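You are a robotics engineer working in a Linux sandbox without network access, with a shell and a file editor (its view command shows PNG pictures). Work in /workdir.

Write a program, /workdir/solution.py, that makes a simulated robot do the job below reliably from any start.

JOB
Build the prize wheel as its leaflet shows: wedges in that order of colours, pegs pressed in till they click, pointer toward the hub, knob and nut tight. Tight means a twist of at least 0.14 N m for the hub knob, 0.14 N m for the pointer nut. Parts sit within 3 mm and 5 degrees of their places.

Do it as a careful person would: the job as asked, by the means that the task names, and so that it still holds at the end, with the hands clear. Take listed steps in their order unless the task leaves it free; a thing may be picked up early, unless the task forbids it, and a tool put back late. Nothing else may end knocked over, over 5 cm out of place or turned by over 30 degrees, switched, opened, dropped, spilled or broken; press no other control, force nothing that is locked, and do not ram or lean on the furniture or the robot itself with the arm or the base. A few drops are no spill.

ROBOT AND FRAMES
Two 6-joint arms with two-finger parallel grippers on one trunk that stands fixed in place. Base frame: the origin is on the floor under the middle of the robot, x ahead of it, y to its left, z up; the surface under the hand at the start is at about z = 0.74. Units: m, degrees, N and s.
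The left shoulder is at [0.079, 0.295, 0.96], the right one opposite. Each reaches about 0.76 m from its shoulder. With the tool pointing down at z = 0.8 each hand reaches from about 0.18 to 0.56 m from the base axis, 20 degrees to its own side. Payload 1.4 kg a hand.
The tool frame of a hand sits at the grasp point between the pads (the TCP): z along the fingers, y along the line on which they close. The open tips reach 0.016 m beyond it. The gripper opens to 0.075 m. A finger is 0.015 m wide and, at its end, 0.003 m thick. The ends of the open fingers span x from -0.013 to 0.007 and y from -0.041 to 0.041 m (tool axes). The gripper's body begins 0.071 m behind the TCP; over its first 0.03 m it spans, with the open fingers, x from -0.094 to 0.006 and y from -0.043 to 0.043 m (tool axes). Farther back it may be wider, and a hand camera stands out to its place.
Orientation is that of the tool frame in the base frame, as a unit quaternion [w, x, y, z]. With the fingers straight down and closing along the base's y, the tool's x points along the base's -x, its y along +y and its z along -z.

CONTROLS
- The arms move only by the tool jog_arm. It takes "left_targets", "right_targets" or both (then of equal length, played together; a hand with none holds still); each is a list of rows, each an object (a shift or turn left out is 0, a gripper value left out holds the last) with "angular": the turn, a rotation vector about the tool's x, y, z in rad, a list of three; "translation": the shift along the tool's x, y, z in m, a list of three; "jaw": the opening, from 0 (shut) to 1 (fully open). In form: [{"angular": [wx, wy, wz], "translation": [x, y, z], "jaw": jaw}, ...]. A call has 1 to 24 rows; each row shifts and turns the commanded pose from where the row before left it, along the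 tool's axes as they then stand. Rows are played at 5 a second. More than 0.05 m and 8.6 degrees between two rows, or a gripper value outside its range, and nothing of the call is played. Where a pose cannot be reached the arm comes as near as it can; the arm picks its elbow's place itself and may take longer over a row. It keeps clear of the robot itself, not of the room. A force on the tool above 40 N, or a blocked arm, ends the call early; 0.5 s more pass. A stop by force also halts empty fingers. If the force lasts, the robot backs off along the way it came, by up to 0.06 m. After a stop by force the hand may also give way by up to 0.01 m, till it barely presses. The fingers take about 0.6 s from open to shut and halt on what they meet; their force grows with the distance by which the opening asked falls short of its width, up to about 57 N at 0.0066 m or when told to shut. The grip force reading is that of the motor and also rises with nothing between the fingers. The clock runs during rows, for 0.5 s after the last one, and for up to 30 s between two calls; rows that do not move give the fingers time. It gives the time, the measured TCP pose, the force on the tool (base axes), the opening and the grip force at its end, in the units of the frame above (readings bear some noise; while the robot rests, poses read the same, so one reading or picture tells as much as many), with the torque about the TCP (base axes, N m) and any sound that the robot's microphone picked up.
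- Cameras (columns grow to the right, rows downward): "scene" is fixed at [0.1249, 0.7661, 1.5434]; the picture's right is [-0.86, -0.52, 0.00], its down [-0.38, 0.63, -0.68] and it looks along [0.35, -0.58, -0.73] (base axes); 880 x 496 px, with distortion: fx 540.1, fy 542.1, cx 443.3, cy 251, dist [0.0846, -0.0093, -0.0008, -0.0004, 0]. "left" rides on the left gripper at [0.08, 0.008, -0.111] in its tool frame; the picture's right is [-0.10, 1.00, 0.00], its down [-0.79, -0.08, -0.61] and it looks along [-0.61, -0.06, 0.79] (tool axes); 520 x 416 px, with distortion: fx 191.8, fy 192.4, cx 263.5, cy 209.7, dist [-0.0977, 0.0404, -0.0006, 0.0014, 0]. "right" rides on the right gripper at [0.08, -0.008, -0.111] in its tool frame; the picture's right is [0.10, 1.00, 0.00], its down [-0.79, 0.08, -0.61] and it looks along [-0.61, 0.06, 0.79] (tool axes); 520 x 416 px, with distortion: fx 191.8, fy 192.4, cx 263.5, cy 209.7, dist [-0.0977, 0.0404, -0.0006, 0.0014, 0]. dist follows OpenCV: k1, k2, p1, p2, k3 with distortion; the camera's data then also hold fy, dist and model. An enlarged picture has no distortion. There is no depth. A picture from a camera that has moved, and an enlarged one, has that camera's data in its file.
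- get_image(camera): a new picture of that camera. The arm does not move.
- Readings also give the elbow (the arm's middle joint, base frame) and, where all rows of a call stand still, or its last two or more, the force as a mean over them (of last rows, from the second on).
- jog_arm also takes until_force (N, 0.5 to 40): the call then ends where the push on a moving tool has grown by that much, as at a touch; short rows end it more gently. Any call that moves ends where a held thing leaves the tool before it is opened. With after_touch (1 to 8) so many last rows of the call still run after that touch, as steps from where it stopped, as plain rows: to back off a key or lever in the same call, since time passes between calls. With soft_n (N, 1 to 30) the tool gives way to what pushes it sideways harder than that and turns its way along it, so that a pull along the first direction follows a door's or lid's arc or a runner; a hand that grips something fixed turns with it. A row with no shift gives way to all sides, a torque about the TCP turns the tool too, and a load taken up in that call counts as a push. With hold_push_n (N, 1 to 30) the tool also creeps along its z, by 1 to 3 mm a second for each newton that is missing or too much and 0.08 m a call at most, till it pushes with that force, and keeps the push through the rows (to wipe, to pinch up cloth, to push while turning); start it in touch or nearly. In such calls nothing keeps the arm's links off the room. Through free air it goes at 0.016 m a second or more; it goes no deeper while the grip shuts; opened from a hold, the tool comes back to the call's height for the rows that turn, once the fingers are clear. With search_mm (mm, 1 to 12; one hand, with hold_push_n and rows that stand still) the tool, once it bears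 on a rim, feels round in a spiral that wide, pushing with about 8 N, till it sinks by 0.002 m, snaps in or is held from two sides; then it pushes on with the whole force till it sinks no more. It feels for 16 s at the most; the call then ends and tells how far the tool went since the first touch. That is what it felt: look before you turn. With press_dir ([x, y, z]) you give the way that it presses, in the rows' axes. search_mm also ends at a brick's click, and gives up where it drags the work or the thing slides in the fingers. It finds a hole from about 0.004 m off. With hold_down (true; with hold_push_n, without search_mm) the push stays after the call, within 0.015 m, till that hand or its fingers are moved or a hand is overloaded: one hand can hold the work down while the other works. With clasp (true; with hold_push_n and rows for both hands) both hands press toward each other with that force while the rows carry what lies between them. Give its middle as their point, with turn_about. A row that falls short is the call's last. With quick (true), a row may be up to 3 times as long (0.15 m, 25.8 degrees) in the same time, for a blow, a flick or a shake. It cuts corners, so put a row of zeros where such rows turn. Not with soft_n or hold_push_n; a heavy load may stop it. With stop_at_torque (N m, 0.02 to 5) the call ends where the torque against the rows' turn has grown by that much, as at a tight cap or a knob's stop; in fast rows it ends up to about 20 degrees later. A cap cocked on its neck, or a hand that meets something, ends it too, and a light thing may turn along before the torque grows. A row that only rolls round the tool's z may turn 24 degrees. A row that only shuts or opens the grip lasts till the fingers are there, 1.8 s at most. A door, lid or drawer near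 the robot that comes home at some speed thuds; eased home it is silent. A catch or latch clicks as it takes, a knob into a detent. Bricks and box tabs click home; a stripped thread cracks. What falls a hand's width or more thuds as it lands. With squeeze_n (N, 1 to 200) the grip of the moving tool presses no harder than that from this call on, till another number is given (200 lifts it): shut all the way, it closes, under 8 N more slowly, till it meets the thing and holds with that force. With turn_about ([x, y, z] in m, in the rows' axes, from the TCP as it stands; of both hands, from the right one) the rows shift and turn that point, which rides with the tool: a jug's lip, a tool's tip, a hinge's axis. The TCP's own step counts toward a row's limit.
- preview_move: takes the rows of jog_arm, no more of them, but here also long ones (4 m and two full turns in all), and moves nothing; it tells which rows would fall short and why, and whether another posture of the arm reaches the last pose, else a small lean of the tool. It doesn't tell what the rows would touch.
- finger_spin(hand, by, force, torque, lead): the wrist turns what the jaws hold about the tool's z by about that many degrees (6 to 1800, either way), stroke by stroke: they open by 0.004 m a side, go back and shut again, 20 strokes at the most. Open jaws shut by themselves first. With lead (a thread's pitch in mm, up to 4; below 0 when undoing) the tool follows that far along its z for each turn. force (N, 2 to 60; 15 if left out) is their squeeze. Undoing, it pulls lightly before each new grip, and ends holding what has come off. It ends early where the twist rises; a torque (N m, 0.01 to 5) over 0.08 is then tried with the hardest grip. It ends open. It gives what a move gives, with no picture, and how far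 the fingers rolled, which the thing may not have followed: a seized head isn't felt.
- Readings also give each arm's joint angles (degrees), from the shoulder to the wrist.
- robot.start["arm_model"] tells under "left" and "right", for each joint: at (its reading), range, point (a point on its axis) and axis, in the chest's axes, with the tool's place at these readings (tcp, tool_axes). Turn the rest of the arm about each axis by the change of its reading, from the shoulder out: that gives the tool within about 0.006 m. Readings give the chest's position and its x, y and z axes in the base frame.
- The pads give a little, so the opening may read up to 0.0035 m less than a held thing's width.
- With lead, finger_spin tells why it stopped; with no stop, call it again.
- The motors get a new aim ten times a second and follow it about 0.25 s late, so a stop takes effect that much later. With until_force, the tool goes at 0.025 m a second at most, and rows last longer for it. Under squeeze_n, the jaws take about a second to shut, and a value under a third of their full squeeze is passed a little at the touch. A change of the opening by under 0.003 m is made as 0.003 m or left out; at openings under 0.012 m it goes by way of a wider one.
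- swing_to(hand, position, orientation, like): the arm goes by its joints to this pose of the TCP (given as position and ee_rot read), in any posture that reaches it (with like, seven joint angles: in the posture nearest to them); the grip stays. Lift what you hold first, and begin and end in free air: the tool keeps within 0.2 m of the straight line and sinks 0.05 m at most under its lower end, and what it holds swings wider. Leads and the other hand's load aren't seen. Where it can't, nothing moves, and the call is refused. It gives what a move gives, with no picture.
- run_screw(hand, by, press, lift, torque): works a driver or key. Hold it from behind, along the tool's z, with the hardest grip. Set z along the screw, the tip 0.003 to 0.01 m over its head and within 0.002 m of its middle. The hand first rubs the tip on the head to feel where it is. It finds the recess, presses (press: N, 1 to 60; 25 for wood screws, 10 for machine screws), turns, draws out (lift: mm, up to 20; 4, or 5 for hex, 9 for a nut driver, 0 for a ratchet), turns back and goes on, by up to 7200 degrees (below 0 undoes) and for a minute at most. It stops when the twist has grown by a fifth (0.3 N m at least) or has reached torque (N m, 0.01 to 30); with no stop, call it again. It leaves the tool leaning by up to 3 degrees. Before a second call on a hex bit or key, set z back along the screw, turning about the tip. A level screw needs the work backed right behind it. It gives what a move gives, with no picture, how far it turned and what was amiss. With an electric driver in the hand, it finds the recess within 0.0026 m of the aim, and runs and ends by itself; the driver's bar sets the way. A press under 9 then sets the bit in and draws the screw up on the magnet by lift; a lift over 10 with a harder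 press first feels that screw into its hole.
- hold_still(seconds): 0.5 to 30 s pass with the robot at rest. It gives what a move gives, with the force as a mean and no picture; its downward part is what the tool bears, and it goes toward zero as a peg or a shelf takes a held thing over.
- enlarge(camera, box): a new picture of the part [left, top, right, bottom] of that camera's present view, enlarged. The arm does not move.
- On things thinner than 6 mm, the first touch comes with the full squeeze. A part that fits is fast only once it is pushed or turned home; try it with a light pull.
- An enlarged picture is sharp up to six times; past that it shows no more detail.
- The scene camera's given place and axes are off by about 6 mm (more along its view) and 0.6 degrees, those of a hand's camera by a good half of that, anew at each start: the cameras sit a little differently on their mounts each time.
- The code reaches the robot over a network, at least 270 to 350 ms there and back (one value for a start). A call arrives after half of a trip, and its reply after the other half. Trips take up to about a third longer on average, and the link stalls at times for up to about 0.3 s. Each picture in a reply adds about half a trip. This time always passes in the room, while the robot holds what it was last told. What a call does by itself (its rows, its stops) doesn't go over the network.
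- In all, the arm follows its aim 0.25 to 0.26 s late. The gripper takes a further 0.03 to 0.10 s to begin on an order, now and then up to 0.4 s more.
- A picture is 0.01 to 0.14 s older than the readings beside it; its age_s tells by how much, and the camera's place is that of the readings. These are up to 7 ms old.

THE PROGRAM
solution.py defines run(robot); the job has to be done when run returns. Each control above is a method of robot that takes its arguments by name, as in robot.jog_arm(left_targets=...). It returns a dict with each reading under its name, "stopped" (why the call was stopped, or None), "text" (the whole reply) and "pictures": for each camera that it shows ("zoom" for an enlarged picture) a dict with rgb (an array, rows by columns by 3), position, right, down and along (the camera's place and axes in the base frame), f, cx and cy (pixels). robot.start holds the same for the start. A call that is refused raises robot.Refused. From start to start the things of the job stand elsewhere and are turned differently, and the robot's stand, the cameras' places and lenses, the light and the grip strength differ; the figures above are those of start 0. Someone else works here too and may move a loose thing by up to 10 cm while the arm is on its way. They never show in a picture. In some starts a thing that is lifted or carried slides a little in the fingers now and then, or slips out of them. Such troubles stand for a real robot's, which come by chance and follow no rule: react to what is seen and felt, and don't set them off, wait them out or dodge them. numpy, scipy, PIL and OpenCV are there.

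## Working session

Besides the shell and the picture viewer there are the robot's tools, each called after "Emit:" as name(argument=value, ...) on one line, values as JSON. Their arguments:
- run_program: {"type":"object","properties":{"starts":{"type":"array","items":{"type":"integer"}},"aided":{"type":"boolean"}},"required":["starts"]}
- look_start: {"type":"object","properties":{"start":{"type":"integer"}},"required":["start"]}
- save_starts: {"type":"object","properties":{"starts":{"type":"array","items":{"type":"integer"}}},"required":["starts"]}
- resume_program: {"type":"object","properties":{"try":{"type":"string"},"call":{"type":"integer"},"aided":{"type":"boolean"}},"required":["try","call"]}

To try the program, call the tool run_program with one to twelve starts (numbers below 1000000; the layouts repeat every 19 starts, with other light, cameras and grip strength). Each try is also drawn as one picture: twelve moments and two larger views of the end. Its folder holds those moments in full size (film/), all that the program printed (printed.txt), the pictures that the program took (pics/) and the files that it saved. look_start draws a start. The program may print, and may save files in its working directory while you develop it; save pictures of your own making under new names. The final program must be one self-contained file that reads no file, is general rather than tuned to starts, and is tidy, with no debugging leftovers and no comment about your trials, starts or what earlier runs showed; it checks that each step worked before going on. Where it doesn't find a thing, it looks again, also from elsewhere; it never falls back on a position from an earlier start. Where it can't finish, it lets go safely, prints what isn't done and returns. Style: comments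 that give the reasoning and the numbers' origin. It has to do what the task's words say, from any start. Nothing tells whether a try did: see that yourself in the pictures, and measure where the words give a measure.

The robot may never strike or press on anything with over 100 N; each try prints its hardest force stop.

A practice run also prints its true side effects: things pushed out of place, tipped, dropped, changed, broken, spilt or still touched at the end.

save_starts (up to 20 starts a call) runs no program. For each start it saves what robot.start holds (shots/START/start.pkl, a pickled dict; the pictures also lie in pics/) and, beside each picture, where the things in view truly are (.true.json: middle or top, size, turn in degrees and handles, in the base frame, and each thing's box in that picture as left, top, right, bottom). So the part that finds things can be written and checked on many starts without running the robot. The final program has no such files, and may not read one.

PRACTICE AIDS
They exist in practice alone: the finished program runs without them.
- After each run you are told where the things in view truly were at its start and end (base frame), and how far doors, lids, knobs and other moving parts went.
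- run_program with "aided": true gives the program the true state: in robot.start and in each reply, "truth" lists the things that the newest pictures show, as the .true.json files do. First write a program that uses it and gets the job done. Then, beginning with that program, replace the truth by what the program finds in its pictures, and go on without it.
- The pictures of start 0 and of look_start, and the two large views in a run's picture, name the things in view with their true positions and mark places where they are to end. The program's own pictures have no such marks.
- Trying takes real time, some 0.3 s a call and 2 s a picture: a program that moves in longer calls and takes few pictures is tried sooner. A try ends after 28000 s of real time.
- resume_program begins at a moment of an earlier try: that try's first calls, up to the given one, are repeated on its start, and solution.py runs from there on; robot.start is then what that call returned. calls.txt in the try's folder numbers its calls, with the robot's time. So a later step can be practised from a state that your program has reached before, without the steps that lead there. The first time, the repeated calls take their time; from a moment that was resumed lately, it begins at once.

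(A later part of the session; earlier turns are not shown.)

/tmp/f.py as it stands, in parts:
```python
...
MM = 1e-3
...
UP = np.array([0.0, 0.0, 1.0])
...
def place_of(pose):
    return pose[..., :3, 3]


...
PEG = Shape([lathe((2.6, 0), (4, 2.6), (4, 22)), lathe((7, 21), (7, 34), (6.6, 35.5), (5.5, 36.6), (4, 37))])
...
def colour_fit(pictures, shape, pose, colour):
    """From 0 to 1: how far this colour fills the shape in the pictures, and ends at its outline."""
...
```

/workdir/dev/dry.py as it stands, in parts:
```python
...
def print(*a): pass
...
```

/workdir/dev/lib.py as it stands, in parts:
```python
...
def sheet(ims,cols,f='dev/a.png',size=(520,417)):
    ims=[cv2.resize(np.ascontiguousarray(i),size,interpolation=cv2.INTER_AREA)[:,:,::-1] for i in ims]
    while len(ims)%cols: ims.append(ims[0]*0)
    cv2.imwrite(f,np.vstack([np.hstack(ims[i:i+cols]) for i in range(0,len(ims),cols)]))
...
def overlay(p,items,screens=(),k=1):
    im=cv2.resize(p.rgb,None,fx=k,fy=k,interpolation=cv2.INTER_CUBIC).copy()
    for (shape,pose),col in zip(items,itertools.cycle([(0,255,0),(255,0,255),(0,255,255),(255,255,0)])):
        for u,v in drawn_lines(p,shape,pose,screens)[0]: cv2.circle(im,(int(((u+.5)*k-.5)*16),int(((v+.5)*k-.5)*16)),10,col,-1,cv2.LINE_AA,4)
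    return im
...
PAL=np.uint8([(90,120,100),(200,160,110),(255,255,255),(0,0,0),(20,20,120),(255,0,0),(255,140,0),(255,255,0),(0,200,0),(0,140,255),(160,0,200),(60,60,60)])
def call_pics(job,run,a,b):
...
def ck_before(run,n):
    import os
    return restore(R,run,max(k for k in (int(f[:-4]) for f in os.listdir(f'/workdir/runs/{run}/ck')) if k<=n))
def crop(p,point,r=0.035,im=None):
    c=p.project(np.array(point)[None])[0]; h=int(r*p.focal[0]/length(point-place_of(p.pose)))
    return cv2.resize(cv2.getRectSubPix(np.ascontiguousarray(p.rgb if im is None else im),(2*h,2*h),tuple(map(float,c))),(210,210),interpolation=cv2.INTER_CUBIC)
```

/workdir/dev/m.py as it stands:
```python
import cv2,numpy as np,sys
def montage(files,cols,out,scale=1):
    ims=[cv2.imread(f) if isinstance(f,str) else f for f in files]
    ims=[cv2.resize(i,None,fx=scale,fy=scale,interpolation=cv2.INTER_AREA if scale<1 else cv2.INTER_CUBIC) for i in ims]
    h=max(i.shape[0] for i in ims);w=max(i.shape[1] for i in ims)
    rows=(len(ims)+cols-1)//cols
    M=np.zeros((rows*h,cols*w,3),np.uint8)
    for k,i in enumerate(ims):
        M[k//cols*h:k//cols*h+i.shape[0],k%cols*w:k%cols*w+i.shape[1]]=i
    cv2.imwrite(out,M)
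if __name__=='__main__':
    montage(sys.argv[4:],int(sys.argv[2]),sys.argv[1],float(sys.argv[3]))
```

```bash
cd /workdir; cat dev/src/75_fitting.py; cat dev/src/50_find.py
```

```text
# ---------------------------------------------------------------------------------------------
# Fitting the parts
# ---------------------------------------------------------------------------------------------

# Twists as the wrist reads them, which is up to 0.1 N m too much for its own friction.
CLUTCH = 0.23    # squeeze times width while running down: the fingers slip before the stand turns
SEATED = 0.17    # a free thread reads 0.14 at the most
TIGHT = 0.30     # well over the 0.14 that is asked for
RUN_DOWN = 40    # strokes that leave less than half a turn of the 7 mm of thread


class Fitter(Hands):

    def sight_wheel(self):
        self.sight(self.bench.wheel(), place_of(self.bench.stand.pose) + 0.045 * UP, np.array([0.08, 0.08, 0.03]), 4)

    def sight_seat(self, part, entry):
        """A last look, from the hand that will do the work, at what the part goes onto."""
        bench = self.bench
        if part.shape in (WEDGE, PEG, COLLAR, KNOB):
            self.sight_wheel()
        elif part.shape is DISC:
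            self.sight(bench.fixed(), place_of(bench.stand.pose) + 0.045 * UP, np.array([0.08, 0.08, 0.03]), 1)
        else:
            self.sight(bench.fixed(), entry, 0.035, 1)

    def lay_wedge(self, goal, entry):
        """The ribs leave no play at the seat, but they flare: down farther out, then in toward the hub."""
        arm, outside, to_tool = self.arm, goal @ shift(3 * MM), inverse(self.load.pose)
        arm.glide(shift(z=entry + 4 * MM) @ outside @ to_tool)
        arm.settle(shift(z=entry + 4 * MM) @ outside @ to_tool, 1 * MM)
        if self.lower(outside) > 2.5 * MM:
            return False
        arm.glide(shift(z=-1 * MM) @ goal @ shift(-5 * MM) @ to_tool, 2 * MM)
        note('wedge in', difference(self.arm.pose @ self.load.pose, goal) * 1000)  # dev
        return True

    def slip_on(self, goal, entry):
        if not self.probe(goal, entry, 4 * MM):
            return False
        return self.lower(goal) < 2.5 * MM

    def plant_peg(self, goal, entry):
        """A loose wedge may have slid outward: the peg goes into its hole there, and takes it home."""
        wedge = min((part for part in self.bench.wheel() if part.shape is WEDGE),
                    key=lambda part: apart(place_of(part.pose), place_of(goal)))
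        outward, spread = wedge.pose[:3, 0], spread_of(0.3, 1.5, 0.4, 0.3)
        spread[3:, 3:] += np.outer(outward, outward) * (2 * MM) ** 2
        hole = place_of(self.spot(wedge, spread)[0])
        if not self.probe(shift(*(hole - place_of(goal))[:2]) @ goal, entry, 4 * MM):
            return False
        # Its thin tip is in; let go before the shank has followed, it may topple.
        return self.lower(shift(*((PEG_PROUD - 0.5 * MM) * UP - 1.5 * MM * outward)) @ goal) < 4.5 * MM

    def start_thread(self, goal, entry):
        """Knob and nut sink only 2 mm before they meet the thread; after one stroke it holds them."""
        arm = self.arm
        if not self.probe(goal, entry, 1 * MM):
            return False
        arm.grip(0.0, 1.5 * CLUTCH / self.load.width)
        arm.follow(shift(z=self.height_over(goal)) @ goal @ STROKE @ inverse(self.load.pose), 2)
        note('first stroke', (place_of(arm.pose @ self.load.pose) - place_of(goal)) / MM, arm.moment[2] * 1000)  # dev
        if self.comes_up():
            arm.grip(0.0, SQUEEZE)
            return False
        return True

    def hold_over(self, pose):
        """Brings the held part to where the camera sees both it and what it goes onto, which is under this pose."""
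        arm, tool = self.arm, pose @ inverse(self.load.pose)
        if self.load.part.shape is not POINTER:
            return self.travel(tool)
        # The pointer would hide its stud. It comes in from the side, so the joints' play stays as it is in the picture.
        side = min((1, -1), key=lambda side: strain(arm, tool @ shift(y=side * 35 * MM), 0.0))
        self.travel(tool @ shift(y=side * 35 * MM))
        arm.glide(tool @ shift(y=side * 24 * MM), 4 * MM)

    def fit(self, part, goal):
        """Brings the held part to its seat."""
        bench, entry = self.bench, self.bench.seats(part)[1]
        anchor = bench.disc if part.shape in (WEDGE, PEG) else bench.stand
        seat = inverse(anchor.pose) @ goal
        ways = {WEDGE: self.lay_wedge, PEG: self.plant_peg, KNOB: self.start_thread, NUT: self.start_thread}
        # A picture tells least about distance, so the last attempts aim a little nearer and farther.
        for farther in (0.0, 0.0, -1.8 * MM, 1.8 * MM):
            self.hold_over(shift(z=entry + 0.025) @ anchor.pose @ seat)
            self.check_load()
            self.sight_seat(part, place_of(anchor.pose @ seat) + entry * UP)
            goal = anchor.pose @ seat
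            away = unit(at_height(place_of(goal) - place_of(self.arm.pose @ self.arm.mount()), 0.0))
            if ways.get(part.shape, self.slip_on)(shift(*(farther * away)) @ goal, entry):
                break
            self.arm.glide(shift(z=entry + 0.025 - self.height_over(goal)) @ self.arm.pose)
        else:
            raise Trouble(f"the {part.name} does not go in")
        part.fitted = True
        self.let_go(shift(z=self.height_over(goal) * (part.shape in (PEG, KNOB, NUT))) @ goal)
        self.confirm(part)

    def confirm(self, part):
        """One look at a part that was just left on the stand; a doubt calls for a look from all sides."""
        # A peg may lean until it is pressed; the pointer droops by 10 degrees until the nut is tight.
        loose = not part.done or part.shape is POINTER
        pose, merit = self.spot(part, spread_of(5 if loose else 2, 4, 1.5, 3))
        if merit < 0.42 or part.done and is_off(part, pose):
            self.unsure = True
        elif loose:
            part.pose = pose

    def hover_over(self, part, grips, costs):
        """Brings the best hand for it over a part on the stand. Returns the grip, its width and the gap."""
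        side, grip = cheapest(costs)
        note('HOVER', part.name, SIDES[side], costs.min())  # dev
        if np.isinf(costs.min()):
            raise Trouble(f"no hand can get at the {part.name}")
        self.use(self.arms[side])
        hold, width, pose = grips.tools[grip], grips.widths[grip], flattened(part.pose, part.pose[2, 3])
        gap = self.opening(pose @ hold, width, part)
        self.travel(shift(z=HOVER) @ pose @ hold, gap)
        return hold, width, gap

    def press(self, peg):
        """Takes a peg that stands in its hole by the head, and pushes it down until it clicks."""
        bench, disc = self.bench, self.bench.disc
        seat = inverse(disc.pose) @ bench.seat_under(peg)
        costs = grip_costs(self.arms, bench.obstacles([peg]), PEG_HEAD, (disc.pose @ seat)[None])[:, 0]
        hold, width, gap = self.hover_over(peg, PEG_HEAD, costs)
        arm = self.arm
        self.sight_wheel()
        pose, merit = self.spot(peg, spread_of(4, 1, 1.5, 2))
        if merit < 0.42:
            raise Trouble(f"the {peg.name} is not in its hole")
        # A peg that leans has its head off the hole. The fingers right it along their closing line;
        # of its lean across that line, the hand has to take account.
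        seat, head = disc.pose @ seat, shift(z=0.03)
        self.reach_for(peg, shift(*(place_of(pose @ head) - place_of(seat @ head))) @ seat @ hold, gap)
        self.close_on(peg, width, 200)
        closing = (seat @ hold)[:3, 1]
        lean = np.cross(UP, pose[:3, 2]) @ closing * closing
        home = nudged(seat @ head, np.r_[-0.7 * lean, 0, 0, 0]) @ inverse(head) @ hold
        note('lean', np.cross(UP, pose[:3, 2]) / DEG, lean / DEG, 'foot', (place_of(pose) - place_of(seat)) / MM)  # dev
        arm.heard, arm.tip, peg.pose = "", place_of(inverse(hold) @ head), seat
        proud = is_off(peg, pose)
        if proud and apart(place_of(pose), place_of(seat)) > 1.8 * MM:
            arm.glide(shift(z=PEG_PROUD + 2 * MM) @ home, 2 * MM)
        try:
            for push in (6, 14, 20, 25):    # a straight peg clicks at 15 to 19 N
                arm.glide(home, 3 * MM, push)
                note('push', push, difference(arm.pose, home)[3:] / MM, arm.force[2])  # dev
                if "snap" in arm.heard:
                    break
        finally:    # one that was down already has clicked before
            peg.fast = "snap" in arm.heard or not proud
            peg.pose, arm.tip = seat if peg.fast else pose, np.zeros(3)
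        arm.glide(home, 3 * MM)
        arm.grip(gap)
        arm.glide(shift(z=HOVER) @ arm.pose)
        if not peg.fast:
            raise Trouble(f"the {peg.name} did not click")
        self.sight_wheel()
        self.confirm(peg)

    def tighten(self, part):
        """Twists a seated knob or nut with the hardest grip; whether it reached the end of its thread."""
        arm, axis = self.arm, upright(place_of(part.pose))
        arm.grip(0.0)
        start, twists = arm.pose, []
        # The wrist gives 0.17 N m a degree. The push keeps the stand from turning along.
        for angle in np.arange(0, 45) * DEG:
            q = arm.chain.joints(axis @ turn(2, -angle) @ inverse(axis) @ start)
            arm.send([arm.aim(q + arm.give(10), np.eye(6)[5])])
            twists.append(arm.moment[2])
            twist = np.median(twists[-5:])    # single readings are off by up to 0.2 N m
            if len(twists) > 6 and not SEATED - 0.03 < twist < TIGHT:
                break
        note('tighten', np.array(twists) * 100)  # dev
        arm.send([arm.aim(arm.joints)])
        return twist >= TIGHT

    def screw(self, part):
        """Runs a knob or nut that has caught its thread some way down; at its seat, tightens it."""
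        bench = self.bench
        part.pose = shift(z=3 * MM) @ bench.seats(part)[0][0]    # halfway down the thread
        costs = stroke_costs(self.arms, bench.obstacles([part]), part.rest.firm, part.pose[None])[:, 0]
        hold, width, gap = self.hover_over(part, part.rest.firm, costs)
        arm = self.arm
        self.sight_seat(part, place_of(part.pose))
        tools = shift(z=3 * MM) @ bench.seats(part)[0][0] @ STROKE @ hold
        self.reach_for(part, tools[0], gap)
        # The stand creeps under the strokes, so they are made in spells with a new look before each.
        may_be_down = part.strokes > 0
        for _ in range(RUN_DOWN // 2):
            if may_be_down:
                part.fast = self.tighten(part)
                self.return_stroke(tools, gap)
                if part.fast:
                    break
            self.close_on(part, width, CLUTCH / width)
            part.strokes += 1
            arm.follow(tools)
            # The slim nut slips in the fingers at a twist that hardly shows; near the end, each stroke is checked.
            may_be_down = arm.moment[2] > SEATED or part.strokes >= RUN_DOWN
            note('stroke', part.strokes, (place_of(arm.pose) - place_of(tools[-1])) / MM, 'gap', arm.gap / MM, 'Mz %.0f' % (arm.moment[2] * 1000), level=1 + (not may_be_down))  # dev
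            self.return_stroke(tools, gap)
        arm.glide(shift(z=HOVER) @ arm.pose)
        if part.fast:
            for clamped in [part] + [bench.parts["pointer"]] * (part.shape is NUT):
                clamped.pose = bench.seats(clamped)[0][0]
            self.sight_seat(part, place_of(part.pose))
            self.confirm(part)
        elif part.strokes > RUN_DOWN + 10:
            raise Trouble(f"the {part.name} does not tighten")

    def return_stroke(self, tools, gap):
        """With open fingers, from wherever on the stroke the hand is, back to its beginning."""
        arm = self.arm
        arm.grip(gap)
        arm.follow(tools[max(np.argmin([length(difference(tool, arm.pose)[:3]) for tool in tools]), 1)::-1])
        if length(place_of(arm.pose) - place_of(tools[0])) > 3.5 * MM:
            arm.settle(tools[0], 1.5 * MM)

    def turn_wheel(self, angle):
        """Turns the wheel by its hub or, once the collar is on that, by a peg."""
        bench, disc = self.bench, self.bench.disc
        wheel, options = bench.wheel(), []
        by_hub = not bench.parts["collar"].fitted
        grips = disc.rest.firm if by_hub else PEG_HEAD
        # A long turn is made in shares; the more of them, the dearer.
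        for shares in range(1, int(abs(angle) / (45 * DEG)) + 2):
            path = turn(2, np.linspace(0, angle / shares, int(abs(angle) / shares / (15 * DEG)) + 2))
            for handle in [disc] if by_hub else [part for part in wheel if part.shape is PEG]:
                way = disc.pose @ path @ inverse(disc.pose) @ handle.pose
                costs = np.maximum(grip_costs(self.arms, bench.obstacles(wheel), grips, way).max(1),
                                   grip_costs(self.arms, bench.obstacles([handle]), grips, way[:1])[:, 0])
                options.append((costs.min() + shares, costs, shares, path, handle))
        _, costs, shares, path, handle = min(options, key=lambda option: option[0])
        note('TURN', angle / DEG, shares)  # dev
        hold, width, _ = self.hover_over(handle, grips, costs)
        self.sight_wheel()
        self.slide(wheel, handle, inverse(disc.pose) @ handle.pose @ hold, width, (disc.pose @ path)[1:])
        self.sight_wheel()
        if shares > 1:
            self.turn_wheel(angle * (1 - 1 / shares))
# ---------------------------------------------------------------------------------------------
# Finding the parts: colours voted into a map of the table, then shapes fitted to the best views
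# ---------------------------------------------------------------------------------------------

CELL = 2 * MM
MAP_CORNER, MAP_SIZE = np.array([0.16, -0.6]), (372, 652)    # all that either arm can reach
CELLS = MAP_CORNER + (np.moveaxis(np.indices(MAP_SIZE), 0, -1) + 0.5) * CELL

# Shades as logarithms of ratios to the table's own colour, which takes out exposure and colour
# cast: brightness, red over green, blue over green.
SHADES = {"table": [(0.1, 0, 0), (-0.1, 0, 0), (-0.38, -0.01, 0)],
          "other": [(0.12, 0.14, -0.08), (-0.3, 0.14, -0.08), (0.3, 0.25, -0.18)],
          "white": [(0.6, 0.11, -0.02), (0.35, 0.1, 0.02), (0.1, 0.1, 0.05)],
          "black": [(-1.05, 0.06, 0.05), (-0.55, 0.09, 0.05)],
          "navy": [(-0.1, -0.02, 0.3), (-0.75, -0.11, 0.4)],
          "red": [(0, 0.6, 0), (-0.5, 0.8, 0)],
          "orange": [(0.2, 0.42, -0.42), (-0.1, 0.55, -0.65)],
          "yellow": [(0.25, 0.15, -0.5), (0, 0.24, -0.85), (-0.3, 0.25, -0.55)],
          "green": [(0.1, -0.32, -0.3), (-0.4, -0.5, -0.45)],
          "blue": [(0.22, -0.26, 0.32), (-0.3, -0.4, 0.42)],
          "purple": [(0.2, 0.28, 0.42), (-0.3, 0.42, 0.62)]}
COLOURS = list(SHADES)
UNSEEN = len(COLOURS)


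def at_height(places, height):
    return np.concatenate([places[..., :2], np.broadcast_to(height, places.shape[:-1])[..., None]], -1)


def cell_of(points):
    index = np.floor((points[..., :2] - MAP_CORNER) / CELL).astype(int)
    return np.clip(index[..., 0], 0, MAP_SIZE[0] - 1), np.clip(index[..., 1], 0, MAP_SIZE[1] - 1)


def grown(image, margin):
    """Each cell takes the largest value within margin of it."""
    width = 2 * int(round(margin / CELL)) + 1
    disc = length(np.moveaxis(np.indices((width, width)) - width // 2, 0, -1)) <= width / 2 - 0.2
    return cv2.dilate(image.astype(np.float32), disc.astype(np.uint8)).astype(image.dtype)


def silhouette(picture, solids, pose, depth=np.inf):
    """Of the solids, from their tops down to this depth."""
    mask = np.zeros(picture.rgb.shape[:2], np.uint8)
    for corners in (carry(pose, solid.corners) for solid in solids):
        pixels = np.clip(picture.project(corners[corners[:, 2] > corners[:, 2].max() - depth]), -5000, 5000)
        cv2.fillConvexPoly(mask, cv2.convexHull(np.rint(pixels).astype(np.int32)), 1)
    return mask


def shades_of(picture):
    tone = np.log(cv2.GaussianBlur(picture.rgb.astype(np.float32), (0, 0), 0.6) + 12)
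    return np.dstack([tone.mean(2), tone[..., 0] - tone[..., 1], tone[..., 2] - tone[..., 1]])


def table_shade(pictures):
    """The table's colour in one camera: most of the middle of the work area is bare table."""
    middle, seen = at_height(np.mgrid[0.4:0.65:0.01, -0.25:0.5:0.01].reshape(2, -1).T, 0.0), []
    for picture in pictures:
        pixels = picture.project(middle)
        columns, rows = pixels[picture.shows(pixels)].astype(int).T
        seen.append(shades_of(picture)[rows, columns])
    return np.median(np.vstack(seen), axis=0)


def colour_labels(picture):
    """The number of each pixel's colour; UNSEEN where the hand is in the way."""
    shade = shades_of(picture) - picture.arm.table_shade
    hand = cv2.dilate(silhouette(picture, picture.hand.solids, picture.tool), np.ones((7, 7))) > 0
    bare = (length(shade[..., 1:]) < 0.04) & ~hand
    if bare.mean() > 0.03:    # the exposure changes from picture to picture
        shade[..., 0] -= np.median(shade[bare, 0])
    weight = np.float32([0.3, 1, 1])    # light and shadow change the brightness most
    shades = np.float32([s for colour in COLOURS for s in SHADES[colour]]) * weight
    number = np.repeat(np.arange(UNSEEN, dtype=np.uint8), [len(SHADES[colour]) for colour in COLOURS])
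    return np.where(hand, UNSEEN, number[(2 * (shade * weight) @ shades.T - (shades ** 2).sum(1)).argmax(2)])


def colour_shares(pictures, height, blanked=()):
    """For each colour and cell, the share of the views that show that colour at this height.

    The blanked parts are left out of the pictures, with what they hide.
    """
    coarse = at_height(cv2.resize(CELLS, None, fx=0.25, fy=0.25, interpolation=cv2.INTER_AREA), height)
    votes, cells = np.zeros((UNSEEN + 1, *MAP_SIZE), np.float32), np.indices(MAP_SIZE)
    for picture in pictures:
        sight = coarse - place_of(picture.pose)
        ahead = unit(sight) @ picture.pose[:3, 2] > 0.3
        # Near and steep views count most: they are sharp, and little hides in them.
        weight = ahead * np.maximum(-unit(sight)[..., 2], 0) ** 2 / length(sight)
        fine = cv2.resize(np.dstack([picture.project(coarse), weight]).astype(np.float32), MAP_SIZE[::-1])
        blank = np.zeros(picture.labels.shape, np.uint8)
        for part in blanked:
            blank |= silhouette(picture, part.shape.solids, part.pose)
        labels = np.where(cv2.dilate(blank, np.ones((5, 5))), UNSEEN, picture.labels)
        label = cv2.remap(labels, fine[..., 0], fine[..., 1], cv2.INTER_NEAREST, borderValue=UNSEEN)
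        votes[label, cells[0], cells[1]] += fine[..., 2]
    return votes[:UNSEEN] / np.maximum(votes[:UNSEEN].sum(0), 1e-6)


def plan_of(shape, pose, corner=MAP_CORNER, size=MAP_SIZE):
    """Height of a shape over each cell, 0 beside it."""
    plan = np.zeros(size, np.float32)
    for corners in sorted((carry(pose, solid.corners) for solid in shape.solids), key=lambda c: c[:, 2].max()):
        outline = np.rint(((corners[:, 1::-1] - corner[::-1]) / CELL - 0.5) * 16).astype(np.int32)
        cv2.fillConvexPoly(plan, cv2.convexHull(outline), float(corners[:, 2].max()), shift=4)
    return plan


def likely_poses(share, inland, part, rest, floor, count):
    """The best matches of the part's plan in a map of its colour. inland: distance to the floor."""
    period = part.period if rest.upright else 360 * DEG
    yaws = np.arange(0, period or DEG, 10 * DEG)
    half = int(length(carry(rest.pose, part.shape.corners)[:, :2]).max() / CELL) + 5
    stencils = []
    for yaw in yaws:
        plan = plan_of(part.shape, turn(2, yaw) @ rest.pose, np.full(2, -(half + 0.5) * CELL), (2 * half + 1,) * 2) > 0
        border = grown(plan, 7 * MM) & ~grown(plan, 2 * MM)
        stencils.append(np.float32(plan / plan.sum() - 1.2 * border / border.sum()))
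    # What is printed on the leaflet has no bare table near it.
    allowed = inland < scipy.ndimage.distance_transform_edt(plan).max() * CELL + 12 * MM
    blobs, found = scipy.ndimage.label((share > 0.25) & allowed)[0], []
    padded = np.pad(share, 2 * half)
    for rows, columns in scipy.ndimage.find_objects(blobs):
        if share[rows, columns].sum() > 0.25 * plan.sum():
            window = padded[rows.start + half:rows.stop + 3 * half, columns.start + half:columns.stop + 3 * half]
            scores = np.array([cv2.matchTemplate(window, s, cv2.TM_CCORR) for s in stencils]) * allowed[rows, columns]
            for _ in range(count):
                k, *cell = np.unravel_index(scores.argmax(), scores.shape)
                place = CELLS[rows, columns][tuple(cell)]
                found.append((scores.max(), upright(np.r_[place, floor], yaws[k]) @ rest.pose))
                # The plan of a stubby thing on its side leaves in doubt which way it points.
                alike = np.abs(wrap(yaws - yaws[k])) < (45 if rest.toppled else 360) * DEG
                scores[alike] *= apart(CELLS[rows, columns], place) > max(0.3 * part.shape.size, 12 * MM)
    return [pose for score, pose in sorted(found, key=lambda find: -find[0])[:count] if score > 0.18]


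def spread_of(lean, yaw, level, height):
    """Covariance of a pose from its uncertainties in degrees and millimetres."""
    return np.diag(np.r_[lean * DEG, lean * DEG, yaw * DEG, level * MM, level * MM, height * MM] ** 2)


def best_views(pictures, shape, pose, count):
    """The pictures that show most of the shape, from different sides."""
    points = carry(pose, shape.corners[::len(shape.corners) // 30 + 1])
    worth = []
    for picture in pictures:
        pixels = picture.project(points)
        columns, rows = pixels[picture.shows(pixels, 6)].astype(int).T
        share = (picture.labels[rows, columns] != UNSEEN).sum() / len(points)
        worth.append(share ** 3 * cv2.contourArea(cv2.convexHull(np.float32(np.clip(pixels, -999, 999)))) ** 0.25)
    sights, worth, chosen = unit(np.array([place_of(p.pose) for p in pictures]) - points.mean(0)), np.array(worth), []
    worth *= np.sqrt(np.maximum(sights[:, 2], 0))
    while len(chosen) < count and worth.max() > 0:
        chosen.append(worth.argmax())
        worth *= np.minimum(length(sights - sights[chosen[-1]]) / 0.5, 1) ** 0.5
    return [pictures[k] for k in chosen]


def fit_to_views(pictures, shape, pose, spread, screens=()):
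    """Pose and its covariance after a Kalman update by each picture, and their mean quality."""
    wobble, qualities = spread_of(0.1, 0.1, 0.6, 0.6), []    # of a calibrated camera
    for picture in pictures:
        seen = observe(picture, shape, pose, spread + wobble, [(picture.hand, picture.tool), *screens])
        qualities.append(seen.quality)
        if seen.quality > 0.3:
            gain = spread @ inverse(spread + wobble)
            left = inverse(seen.information + inverse(spread + wobble))
            pose = nudged(pose, gain @ difference(seen.pose, pose))
            spread = spread - gain @ (spread + wobble - left) @ gain.T
    return pose, spread, np.mean(qualities) if qualities else 0.0


def colour_fit(pictures, shape, pose, colour):
    """From 0 to 1: how far this colour fills the shape in the pictures, and ends at its outline."""
    counts = np.zeros((2, 2))
    for picture in pictures:
        # The bearing's bright steel is white where it faces up; its sides mirror the table.
        mask = silhouette(picture, shape.solids, pose, 8 * MM if shape is BEARING else np.inf)
        reach = int(2 * MM * picture.focal[0] / length(place_of(pose) - place_of(picture.pose))) + 1
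        near, far = (cv2.dilate(mask, np.ones((3, 3)), iterations=k * reach) for k in (1, 2))
        for count, zone in zip(counts, (mask > 0, far > near)):
            labels = picture.labels[zone]
            count += (labels == COLOURS.index(colour)).sum(), (labels != UNSEEN).sum()
    inside, outside = counts[:, 0] / np.maximum(counts[:, 1], 1)
    return np.sqrt(inside) * (1 - outside)


def is_taken(part, pose, others):
    """Whether the part would lie in another one, or so near one of its colour that it may be the same."""
    core = carry(pose, part.shape.corners.mean(0)[None])
    return any(other.shape.distance(carry(inverse(other.pose), core))[0]
               < (6 if other.colour == part.colour else 4) * MM for other in others)


class Plan:
    """The colours of what lies on a floor at this height, give or take doubt millimetres.

    shelf is a map of where there is such a floor; for the table, the pictures tell that.
    """

    def __init__(self, pictures, floor=0.0, doubt=2.0, shelf=None):
        self.pictures, self.floor, self.doubt = pictures, floor, doubt
        self.shares = functools.lru_cache()(lambda height: colour_shares(pictures, floor + height * MM))
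        self.inland = scipy.ndimage.distance_transform_edt(self.shares(3)[0] < 0.4 if shelf is None else ~shelf) * CELL

    def candidates(self, part, count, known):
        """Where such a part may be, as (merit, pose, rest), best first."""
        shape, finds, colour = part.shape, [], COLOURS.index(part.colour)
        free = np.all([plan_of(other.shape, other.pose) < self.floor + 3 * MM for other in known], axis=0)
        for rest in part.rests:
            if rest.hanging and self.floor != RACK_TOP or rest.toppled and not part.lost_at:
                continue
            # In slanting views a part hides the table behind it; only its plan has its colour at two heights.
            heights = [[(3, 10), (10, 16)], [(10,), (28,)]][shape is BEARING][rest.toppled]
            share = free * np.min([self.shares(height)[colour] for height in heights], axis=0)
            yaw = 20 if shape is DISC or rest.toppled else 0.4 / max(shape.size, 0.05)
            spread = spread_of(5 if self.floor else 0.7, yaw, 2.5, self.doubt)
            for pose in likely_poses(share, self.inland, part, rest, self.floor, count + 4):
                views = [] if is_taken(part, pose, known) else best_views(self.pictures, shape, pose, 3)
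                if colour_fit(views, shape, pose, part.colour) > 0.35:
                    pose, _, quality = fit_to_views(views, shape, pose, spread, [(FLOOR, pose @ inverse(rest.pose))])
                    finds.append((quality * colour_fit(views, shape, pose, part.colour), pose, rest))
        return sorted(finds, key=lambda find: -find[0])


def level(arms, pictures, parts):
    """Moves the frame so that the table is at z = 0, going by the parts that lie on it."""
    feet = np.array([place_of(part.footing) for part in parts if part.pose is not None])
    rows, weight = np.c_[np.ones(len(feet)), feet[:, :2] - [0.5, 0]], np.ones(len(feet))
    for _ in range(5):    # the last term: the robot's stand leans by a degree at most
        plane = np.linalg.solve(rows.T @ (rows * weight[:, None]) + np.diag([0, 1, 1]) * (MM / DEG) ** 2,
                                rows.T @ (weight * feet[:, 2]))
        weight = 1 / (1 + ((feet[:, 2] - rows @ plane) / (1.5 * MM)) ** 2)
    correction = shift(0.5) @ rigid([-plane[2], plane[1], 0], [0, 0, -plane[0]]) @ shift(-0.5)
    for arm in arms:
        arm.reseat(correction)
    for thing in pictures + [part for part in parts if part.pose is not None]:
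        thing.pose = correction @ thing.pose
    for picture in pictures:
        picture.tool = correction @ picture.tool
```

```bash
cd /workdir; cat dev/fits.py; cat dev/lib.py; python3 dev/fits.py 052_start57 589 600 5
```

```text
import sys,glob,cv2,numpy as np
run=glob.glob(f'/workdir/runs/{sys.argv[1]}*')[0];a,b=int(sys.argv[2]),int(sys.argv[3]);cols=int(sys.argv[4]) if len(sys.argv)>4 else 4
F=[f for f in sorted(glob.glob(run+'/fits/*.jpg')) if a<=int(f[-8:-4])<=b][:16]
w=min(520,1600//cols);I=[cv2.resize(cv2.imread(f),(w,w*4//5),interpolation=cv2.INTER_AREA) for f in F]
while len(I)%cols: I.append(I[0]*0)
cv2.imwrite('/workdir/dev/a.png',np.vstack([np.hstack(I[i:i+cols]) for i in range(0,len(I),cols)]))
import glob,pickle,sys,json,time
for _f in sorted(glob.glob('/workdir/dev/src/*.py')): exec(compile(open(_f).read(),_f,'exec'))
sys.path.insert(0,'/workdir/dev')
from m import montage
np.set_printoptions(suppress=True,precision=3,linewidth=200)
class Fake:
    def __init__(s,start): s.start=start
def mkpic(arm,raw,play,gap=0.075):
    p=Picture(raw,None);p.arm,p.play,p.gap=arm,play,gap
    p.motors=arm.chain.joints(camera_pose(raw)@inverse(arm.chain.mount));p.locate();return p
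exec(open('/workdir/dev/spy.py').read())
def sheet(ims,cols,f='dev/a.png',size=(520,417)):
    ims=[cv2.resize(np.ascontiguousarray(i),size,interpolation=cv2.INTER_AREA)[:,:,::-1] for i in ims]
    while len(ims)%cols: ims.append(ims[0]*0)
    cv2.imwrite(f,np.vstack([np.hstack(ims[i:i+cols]) for i in range(0,len(ims),cols)]))
def rectify(p,o,u,v,x0,x1,y0,y1,k=10,grid=5):
    X,Y=np.meshgrid(np.arange(x0*k,x1*k)/k,np.arange(y1*k,y0*k,-1)/k)
    px=p.project(np.array(o)+(X[...,None]*np.array(u)+Y[...,None]*np.array(v))*MM).astype(np.float32)
    im=cv2.remap(p.rgb,px[...,0],px[...,1],cv2.INTER_CUBIC);ov=im.copy()
    for x in range(int(np.ceil(x0/grid))*grid,x1,grid):
        cv2.line(ov,(int((x-x0)*k),0),(int((x-x0)*k),9999),(0,255,255) if x else (255,0,255),1)
        if x%(2*grid)==0: cv2.putText(im,str(x),(int((x-x0)*k)+2,12),0,.4,(255,255,0),1);cv2.putText(ov,str(x),(int((x-x0)*k)+2,12),0,.4,(255,255,0),1)
    for y in range(int(np.ceil(y0/grid))*grid,y1,grid):
        cv2.line(ov,(0,int((y1-y)*k)),(9999,int((y1-y)*k)),(0,255,255) if y else (255,0,255),1)
        if y%(2*grid)==0: cv2.putText(im,str(y),(2,int((y1-y)*k)-2),0,.4,(255,255,0),1);cv2.putText(ov,str(y),(2,int((y1-y)*k)-2),0,.4,(255,255,0),1)
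    return cv2.addWeighted(im,.65,ov,.35,0)
def side(p,o,*a,**k):
    d=np.array(o)-place_of(p.pose);u=unit(np.cross(d,UP));return rectify(p,o,u,UP,*a,**k)
def top(p,o,yaw,*a,**k):
    c,s=np.cos(yaw*DEG),np.sin(yaw*DEG);return rectify(p,o,[c,s,0],[-s,c,0],*a,**k)
def pack(ims,W=2000,f='dev/a.png'):
    out=np.zeros((4000,W,3),np.uint8);x=y=h=0
    for i in ims:
        if x+i.shape[1]>W: x=0;y+=h+4;h=0
        out[y:y+i.shape[0],x:x+i.shape[1]]=i;x+=i.shape[1]+4;h=max(h,i.shape[0])
    cv2.imwrite(f,out[:y+h,:,::-1])
def overlay(p,items,screens=(),k=1):
    im=cv2.resize(p.rgb,None,fx=k,fy=k,interpolation=cv2.INTER_CUBIC).copy()
    for (shape,pose),col in zip(items,itertools.cycle([(0,255,0),(255,0,255),(0,255,255),(255,255,0)])):
        for u,v in drawn_lines(p,shape,pose,screens)[0]: cv2.circle(im,(int(((u+.5)*k-.5)*16),int(((v+.5)*k-.5)*16)),10,col,-1,cv2.LINE_AA,4)
    return im
def sd(rot,yaw,xy,z): return np.diag(np.r_[rot*DEG,rot*DEG,yaw*DEG,xy*MM,xy*MM,z*MM]**2)
def judge(arms,verbose=True):
    obs=load('/workdir/dev/obs.pkl');E=[];X=[]
    for k,p,rel,c,tr in obs:
        p.arm=arms[SIDES.index(p.arm.side)];p.locate();T=p.pose@rel;E.append(carry(T,c[None])[0]-tr);X.append(tr)
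    E=np.array(E);X=np.array(X);A=np.concatenate([-cross_matrix(X-X.mean(0)),np.tile(np.eye(3),(len(X),1,1))],2).reshape(-1,6)
    w=np.linalg.lstsq(A,E.ravel(),rcond=None)[0];R=(E.ravel()-A@w).reshape(-1,3)
    if verbose:
        for o,r in zip(obs,R): print('  %-8s'%o[0],np.round(r/MM,1),np.round(o[1].joints/DEG))
    print('rigid',w[:3]/DEG,w[3:]/MM,'rms',R.std(0)/MM)

def truth_of(s):
    t=json.load(open(f'/workdir/shots/{s}/pics/000_scene.true.json'))['things']
    for c in('left','right'):
        t+=[o for o in json.load(open(f'/workdir/shots/{s}/pics/000_{c}.true.json'))['things'] if all(o['centre']!=u['centre'] for u in t)]
    return t
def pic_of(job, run, n):
    f=glob.glob(f'/workdir/runs/{run}/pics/{n:03d}_*.png')[0]; raw=json.load(open(f[:-3]+'json')); raw['rgb']=cv2.imread(f)[:,:,::-1].copy()
    best=None
    for arm in job.arms:
        p=Picture(raw,None); p.arm,p.play,p.gap=arm,arm.play*0,0.075
        p.motors=arm.chain.joints(arm.chain.seat@camera_pose(raw)@inverse(arm.chain.mount)); p.locate()
        side=f.split('_')[-1][:-4]
        d=apart(arm.chain.base,raw['position'])
        if best is None or d<best[0]: best=(d,p)
    return best[1]
class R:
    start=None; Refused=RuntimeError
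PAL=np.uint8([(90,120,100),(200,160,110),(255,255,255),(0,0,0),(20,20,120),(255,0,0),(255,140,0),(255,255,0),(0,200,0),(0,140,255),(160,0,200),(60,60,60)])
def call_pics(job,run,a,b):
    ns=sorted(set(int(f.split('/')[-1].split('_')[0]) for f in glob.glob(f'/workdir/runs/{run}/pics/*.png'))-{0})
    calls=[int(l.split()[0]) for l in open(f'/workdir/runs/{run}/calls.txt') if 'enlarge' in l or 'get_image' in l]
    out=[]
    for c,n in zip(calls,ns):
        if a<=c<=b:
            log=[l for l in open(f'/workdir/runs/{run}/log.txt') if ' travel ' in l and int(l.split()[0][1:])<c]
            arm=job.arms['right' in log[-1]]
            f=glob.glob(f'/workdir/runs/{run}/pics/{n:03d}_*.png')[0]; raw=json.load(open(f[:-3]+'json')); raw['rgb']=cv2.imread(f)[:,:,::-1].copy()
            p=Picture(raw,None); p.arm,p.play,p.gap,p.call=arm,arm.play*0,0.075,c
            p.motors=arm.chain.joints(arm.chain.seat@camera_pose(raw)@inverse(arm.chain.mount)); p.locate(); out.append(p)
    return out
def ck_before(run,n):
    import os
    return restore(R,run,max(k for k in (int(f[:-4]) for f in os.listdir(f'/workdir/runs/{run}/ck')) if k<=n))
def crop(p,point,r=0.035,im=None):
    c=p.project(np.array(point)[None])[0]; h=int(r*p.focal[0]/length(point-place_of(p.pose)))
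    return cv2.resize(cv2.getRectSubPix(np.ascontiguousarray(p.rgb if im is None else im),(2*h,2*h),tuple(map(float,c))),(210,210),interpolation=cv2.INTER_CUBIC)
```

```bash
cd /workdir; cat > /tmp/a.py <<'E'
exec(open('/workdir/dev/lib.py').read())
run='052_start57'
job=ck_before(run,590)
P=call_pics(job,run,586,599)
b=job.bench
peg=b.parts['peg 5']
print(place_of(peg.pose)/MM, [p.call for p in P])
ims=[]
for p in P:
    pt=place_of(peg.pose)+0.02*UP
    ims.append(crop(p,pt,0.04)); ims.append(crop(p,pt,0.04,PAL[p.labels]));ims.append(crop(p,pt,0.04,overlay(p,[(PEG,peg.pose)])))
    print(p.call, colour_fit([p],PEG,peg.pose,'white'))
sheet(ims,3*2,size=(300,300))
E
python3 /tmp/a.py
```

```text
[468.949 133.598  42.145] [590, 593, 596, 599]
590 0.2208391997707224
593 0.6752612510596002
596 0.24199904113777437
599 0.6137323317741761
```

View /workdir/dev/a.png

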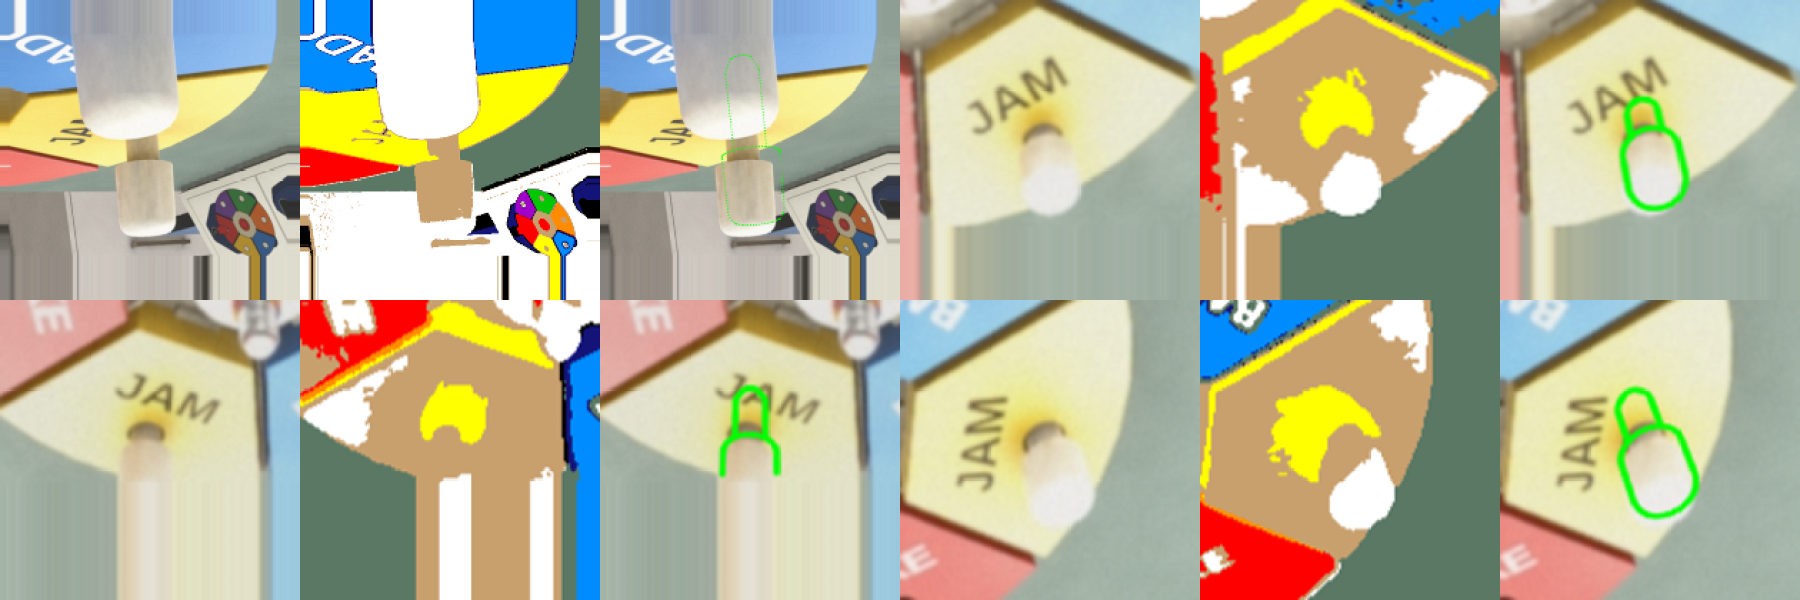

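```bash
cd /workdir; cat dev/src/42_parts.py; cat dev/src/45_fit.py
```

```text
# The parts, measured in enlarged pictures. Each has its origin under the middle of its hole.
def ring(radius, bore, height):
    return Shape([lathe((radius, 0), (radius, height), sides=48)], [circle(bore, height)])


def sixfold(corners):
    return [carry(turn(2, k * 60 * DEG), np.asarray(corners, float)) for k in range(6)]


BEARING = ring(16, 5.45, 12)
COLLAR = ring(12, 5.45, 10)
POST = ring(10.5, 6.05, 60)
RIB = carry(turn(2, 30 * DEG), mirrored([(30, 0.45), (79, 0.45)], 12, 17))
DISC = Shape([lathe((80, 0), (80, 12), sides=96), lathe((14, 12), (14, 32)), *map(Solid, sixfold(RIB))],
             [circle(5.3, 32)] + sixfold(circle(4.3, 12, x=62)))
WEDGE = Shape([Solid(mirrored([(-32, 15.3), (8.1, 38.4), (13.6, 26), (16.9, 13.2), (18, 0)], 0, 12))],
              [circle(4.8, 12)])
PEG = Shape([lathe((2.6, 0), (4, 2.6), (4, 22)), lathe((7, 21), (7, 34), (6.6, 35.5), (5.5, 36.6), (4, 37))])
POINTER = Shape([Solid(mirrored([(-50, 0), (-22, 14)], 0, 10)), Solid(mirrored([(-23, 8.1), (10, 8.1)], 0, 10))],
                [mirrored([(-4.4, 4.4), (4.4, 4.4)], 10)])
KNOB = Shape([lathe((9, 0), (9, 14)), lathe((15.2, 13), (15.2, 23.3), (9.1, 28.5), sides=10)],
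             [circle(9.1, 28.5, sides=10), circle(15.2, 23.3, sides=10)])
NUT = Shape([lathe((7, 0), (7, 8)), lathe((10.5, 7), (10.5, 19.5))], [circle(3.2, 19.5)])

# The stand has its origin under the axle and its x toward the square rod.
ROD_X = 102.5
STAND_PLATE = np.array([(-70, 48), (-68.1, 55), (-63, 60.1), (-56, 62), (65.1, 62), (69.7, 61.2), (73.8, 58.9),
                        (116.8, 24.5), (120.6, 19.6), (122, 13.6)])
STAND = Shape([Solid(np.vstack([mirrored(STAND_PLATE, 2.5, 18.5),
                                mirrored(STAND_PLATE * [0.984, 0.976] + [0.4, 0], 20)])),
               lathe((5, 20), (5, 73.5), (4.1, 74.5), sides=24), lathe((3.8, 73.5), (3.8, 82.5), (3, 84.5), sides=24),
               Solid(np.vstack([mirrored([(ROD_X - 4, 4), (ROD_X + 4, 4)], 20, 86.7),
                                mirrored([(ROD_X - 3, 3), (ROD_X + 3, 3)], 88.5)])),
               lathe((2.8, 87.5), (2.8, 98.5), (2, 100), x=ROD_X, sides=24)],
              [mirrored(STAND_PLATE * [0.995, 0.993] + [0.1, 0], 19.5)])
# A finger that opens against the bare rod can catch on it and lift the stand, so it gets a wide berth.
ROD_GUARD = Shape([lathe((11, 20), (11, 104), x=ROD_X)])
# The room that the whole takes up when it is built.
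FINISHED = Shape(STAND.solids + [lathe((80, 30), (80, 57)), lathe((69, 57), (69, 73)), lathe((16, 57), (16, 104)),
                                 lathe((11, 20), (11, 110), x=ROD_X)])


def box(x, y, z):
    return Solid(list(itertools.product(x, y, z)))


FLOOR = Shape([box((-50, 50), (-50, 50), (-30, -3))])    # hides what stands in a hole


@functools.lru_cache(maxsize=None)
def hand_shape(gap_mm):
    """The hand in tool axes, measured in the other hand's pictures. The fingers come first."""
    # Sections of a finger: z, x of its slanting edge, thickness.
    sections = [(16, -4.5, 3), (-10, -29, 7.7), (-36, -54, 17.5), (-48, -72, 23), (-66, -72, 25)]
    fingers = [Solid([(x, sign * (gap_mm / 2 + y), z) for z, edge, thick in pair
                      for x in (edge, 7.5) for y in (-0.5, thick - 0.5)])
               for pair in zip(sections, sections[1:]) for sign in (1, -1)]
    return Shape(fingers + [box((-98, -70), (-gap_mm / 2 - 25, gap_mm / 2 + 25), (-50, -66)),
                            box((-100, 8), (-47, 47), (-64, -110)), lathe((30, -92), (30, -205), x=-44, sides=12)])


# What the hand's camera cannot see of the hand: itself, its bracket and the wrist motor.
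HAND_BACK = [box((72, 102), (-22, 22), (-103, -134)), box((8, 75), (-12, 12), (-112, -134)),
             box((-140, -44), (-32, 32), (-135, -200))]
# ---------------------------------------------------------------------------------------------
# Fitting a shape to the edges in a picture
# ---------------------------------------------------------------------------------------------

EDGE_DIRECTIONS = 8
Sighting = collections.namedtuple("Sighting", "pose information quality")


def edge_strength(across, along):
    """From 0 to 1; slopes count only as far as they run across the line."""
    slope = np.maximum(length(across) - length(along), 0)
    return slope ** 2 / (slope ** 2 + 0.12 ** 2)


def sample(image, pixels):
    pixels = pixels.astype(np.float32)
    return cv2.remap(image, pixels[..., 0], pixels[..., 1], cv2.INTER_LINEAR)


def drawn_lines(picture, shape, pose, screens):
    """Where the shape's lines fall in the picture, their normals there, and how they move with it.

    screens are the (shape, pose) pairs that may stand in the way.
    """
    eye = place_of(picture.pose)
    points, directions = shape.visible_outline(carry(inverse(pose), eye[None])[0])
    points, directions = carry(pose, points), directions @ pose[:3, :3].T
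    keep = picture.shows(picture.project(points), 4)
    for other, other_pose in screens:
        back = inverse(other_pose)
        keep[keep] = ~other.hides(carry(back, points[keep]), carry(back, eye[None])[0], 0.3 * MM)
    points, directions = points[keep], directions[keep]
    pixels = picture.project(points)
    slope = np.stack([picture.project(points + 1e-5 * axis) - pixels for axis in np.eye(3)], -1) / 1e-5
    normals = unit(np.einsum("nij,nj->ni", slope, directions))[:, ::-1] * [1, -1]
    motion = np.concatenate([-slope @ cross_matrix(points - place_of(pose)), slope], -1)
    return pixels, normals, motion


def rough_matches(slopes, pixels, normals, motion, root, scale):
    """The few best of many poses drawn from the prior, as steps from its middle."""
    draws = np.random.default_rng(0).uniform(-2.5, 2.5, (3000, 6)) * np.linspace(0.3, 1, 3000)[:, None] ** 0.3
    steps = draws @ root.T
    some = slice(None, None, len(pixels) // 200 + 1)
    moves = (np.float32(steps) @ np.float32(motion[some]).reshape(-1, 6).T).reshape(len(steps), -1, 2)
    blur = np.clip(0.12 * moves[::10].std(), 0.15 * MM * scale, 6)
    reach = np.abs(moves[::10]).max() + 2 * blur
    low, high = np.maximum(pixels.min(0) - reach, 0).astype(int), (pixels.max(0) + reach).astype(int) + 1
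    gx, gy = (slope[low[1]:high[1], low[0]:high[0]] for slope in slopes)
    moved = moves + np.float32(pixels[some] - low)
    direction = np.rint(np.arctan2(normals[some, 1], normals[some, 0]) / np.pi * EDGE_DIRECTIONS)
    score = np.zeros(len(steps))
    for k in range(EDGE_DIRECTIONS):
        lines = direction % EDGE_DIRECTIONS == k
        if lines.any():
            c, s = np.float32([np.cos(k * np.pi / EDGE_DIRECTIONS), np.sin(k * np.pi / EDGE_DIRECTIONS)])
            strength = edge_strength(c * gx + s * gy, c * gy - s * gx)
            score += sample(cv2.GaussianBlur(strength, (0, 0), blur), moved[:, lines]).sum(1)
    best = []
    for _ in range(3):
        best.append(score.argmax())
        score[length(moves[:, ::7] - moves[best[-1], ::7]).mean(1) < 3 * blur] = -1
    return steps[best], blur


def edges_near(slopes, pixels, normals, reach):
    """Offsets and strengths of the edges along each normal; the strength is 0 but at a peak."""
    offsets = np.arange(-reach, reach + 1.0)
    gx, gy = (sample(slope, pixels[:, None] + offsets[:, None] * normals[:, None]) for slope in slopes)
    c, s = normals.T[:, :, None, None]
    across = c * gx + s * gy
    size, strength = length(across), edge_strength(across, c * gy - s * gx)[:, 1:-1]
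    before, here, after = size[:, :-2], size[:, 1:-1], size[:, 2:]
    peak = (here > before) & (here >= after)
    fine = 0.5 * (after - before) / np.maximum(2 * here - before - after, 1e-9)
    # Beside a strong edge, a faint one is mostly its shadow.
    share = here / np.maximum(cv2.dilate(here, np.ones((1, 9))), 1e-9)
    return offsets[1:-1] + fine * peak, strength * peak * share


def observe(picture, shape, pose, spread, screens=()):
    """Fits the shape near pose, which is uncertain by the covariance spread (turn, then shift).

    Returns the best pose, what the picture tells about it (an inverse covariance), and the share
    of the shape's visible lines that found an edge.
    """
    slopes = picture.slopes
    scale = picture.focal[0] / length(place_of(pose) - place_of(picture.pose))    # pixels per metre
    sharpness = max(0.2 * MM * scale, 0.7)
    pixels, normals, motion = drawn_lines(picture, shape, pose, screens)
    best = Sighting(pose, np.zeros((6, 6)), 0.0)
    if len(pixels) < 20:
        return best
    starts, blur = rough_matches(slopes, pixels, normals, motion, np.linalg.cholesky(spread), scale)
    for step in starts:
        for width in np.geomspace(sharpness + 1.5 * blur, sharpness, 3):
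            pixels, normals, motion = drawn_lines(picture, shape, nudged(pose, step), screens)
            if len(pixels) < 20:
                break
            offsets, strength = edges_near(slopes, pixels, normals, int(4 * width) + 2)
            rows, change = np.einsum("ni,nij->nj", normals, motion), np.zeros(6)
            for _ in range(5):
                pull = strength * np.exp(-0.5 * ((offsets - (rows @ change)[:, None]) / width) ** 2)
                found = pull.sum(1)
                # The errors of neighbouring points go together: all count as some thirty.
                weight = found / (found + 0.2) * min(30 / len(found), 1) / sharpness ** 2
                information = rows.T @ (rows * weight[:, None])
                target = rows.T @ (weight * (pull * offsets).sum(1) / np.maximum(found, 1e-9))
                change = np.linalg.solve(information + inverse(spread), target - np.linalg.solve(spread, step))
            step = step + change
        else:
            quality = np.minimum(found, 1).mean()
            if quality > best.quality:
                best = Sighting(nudged(pose, step), information, quality)
    return best
```

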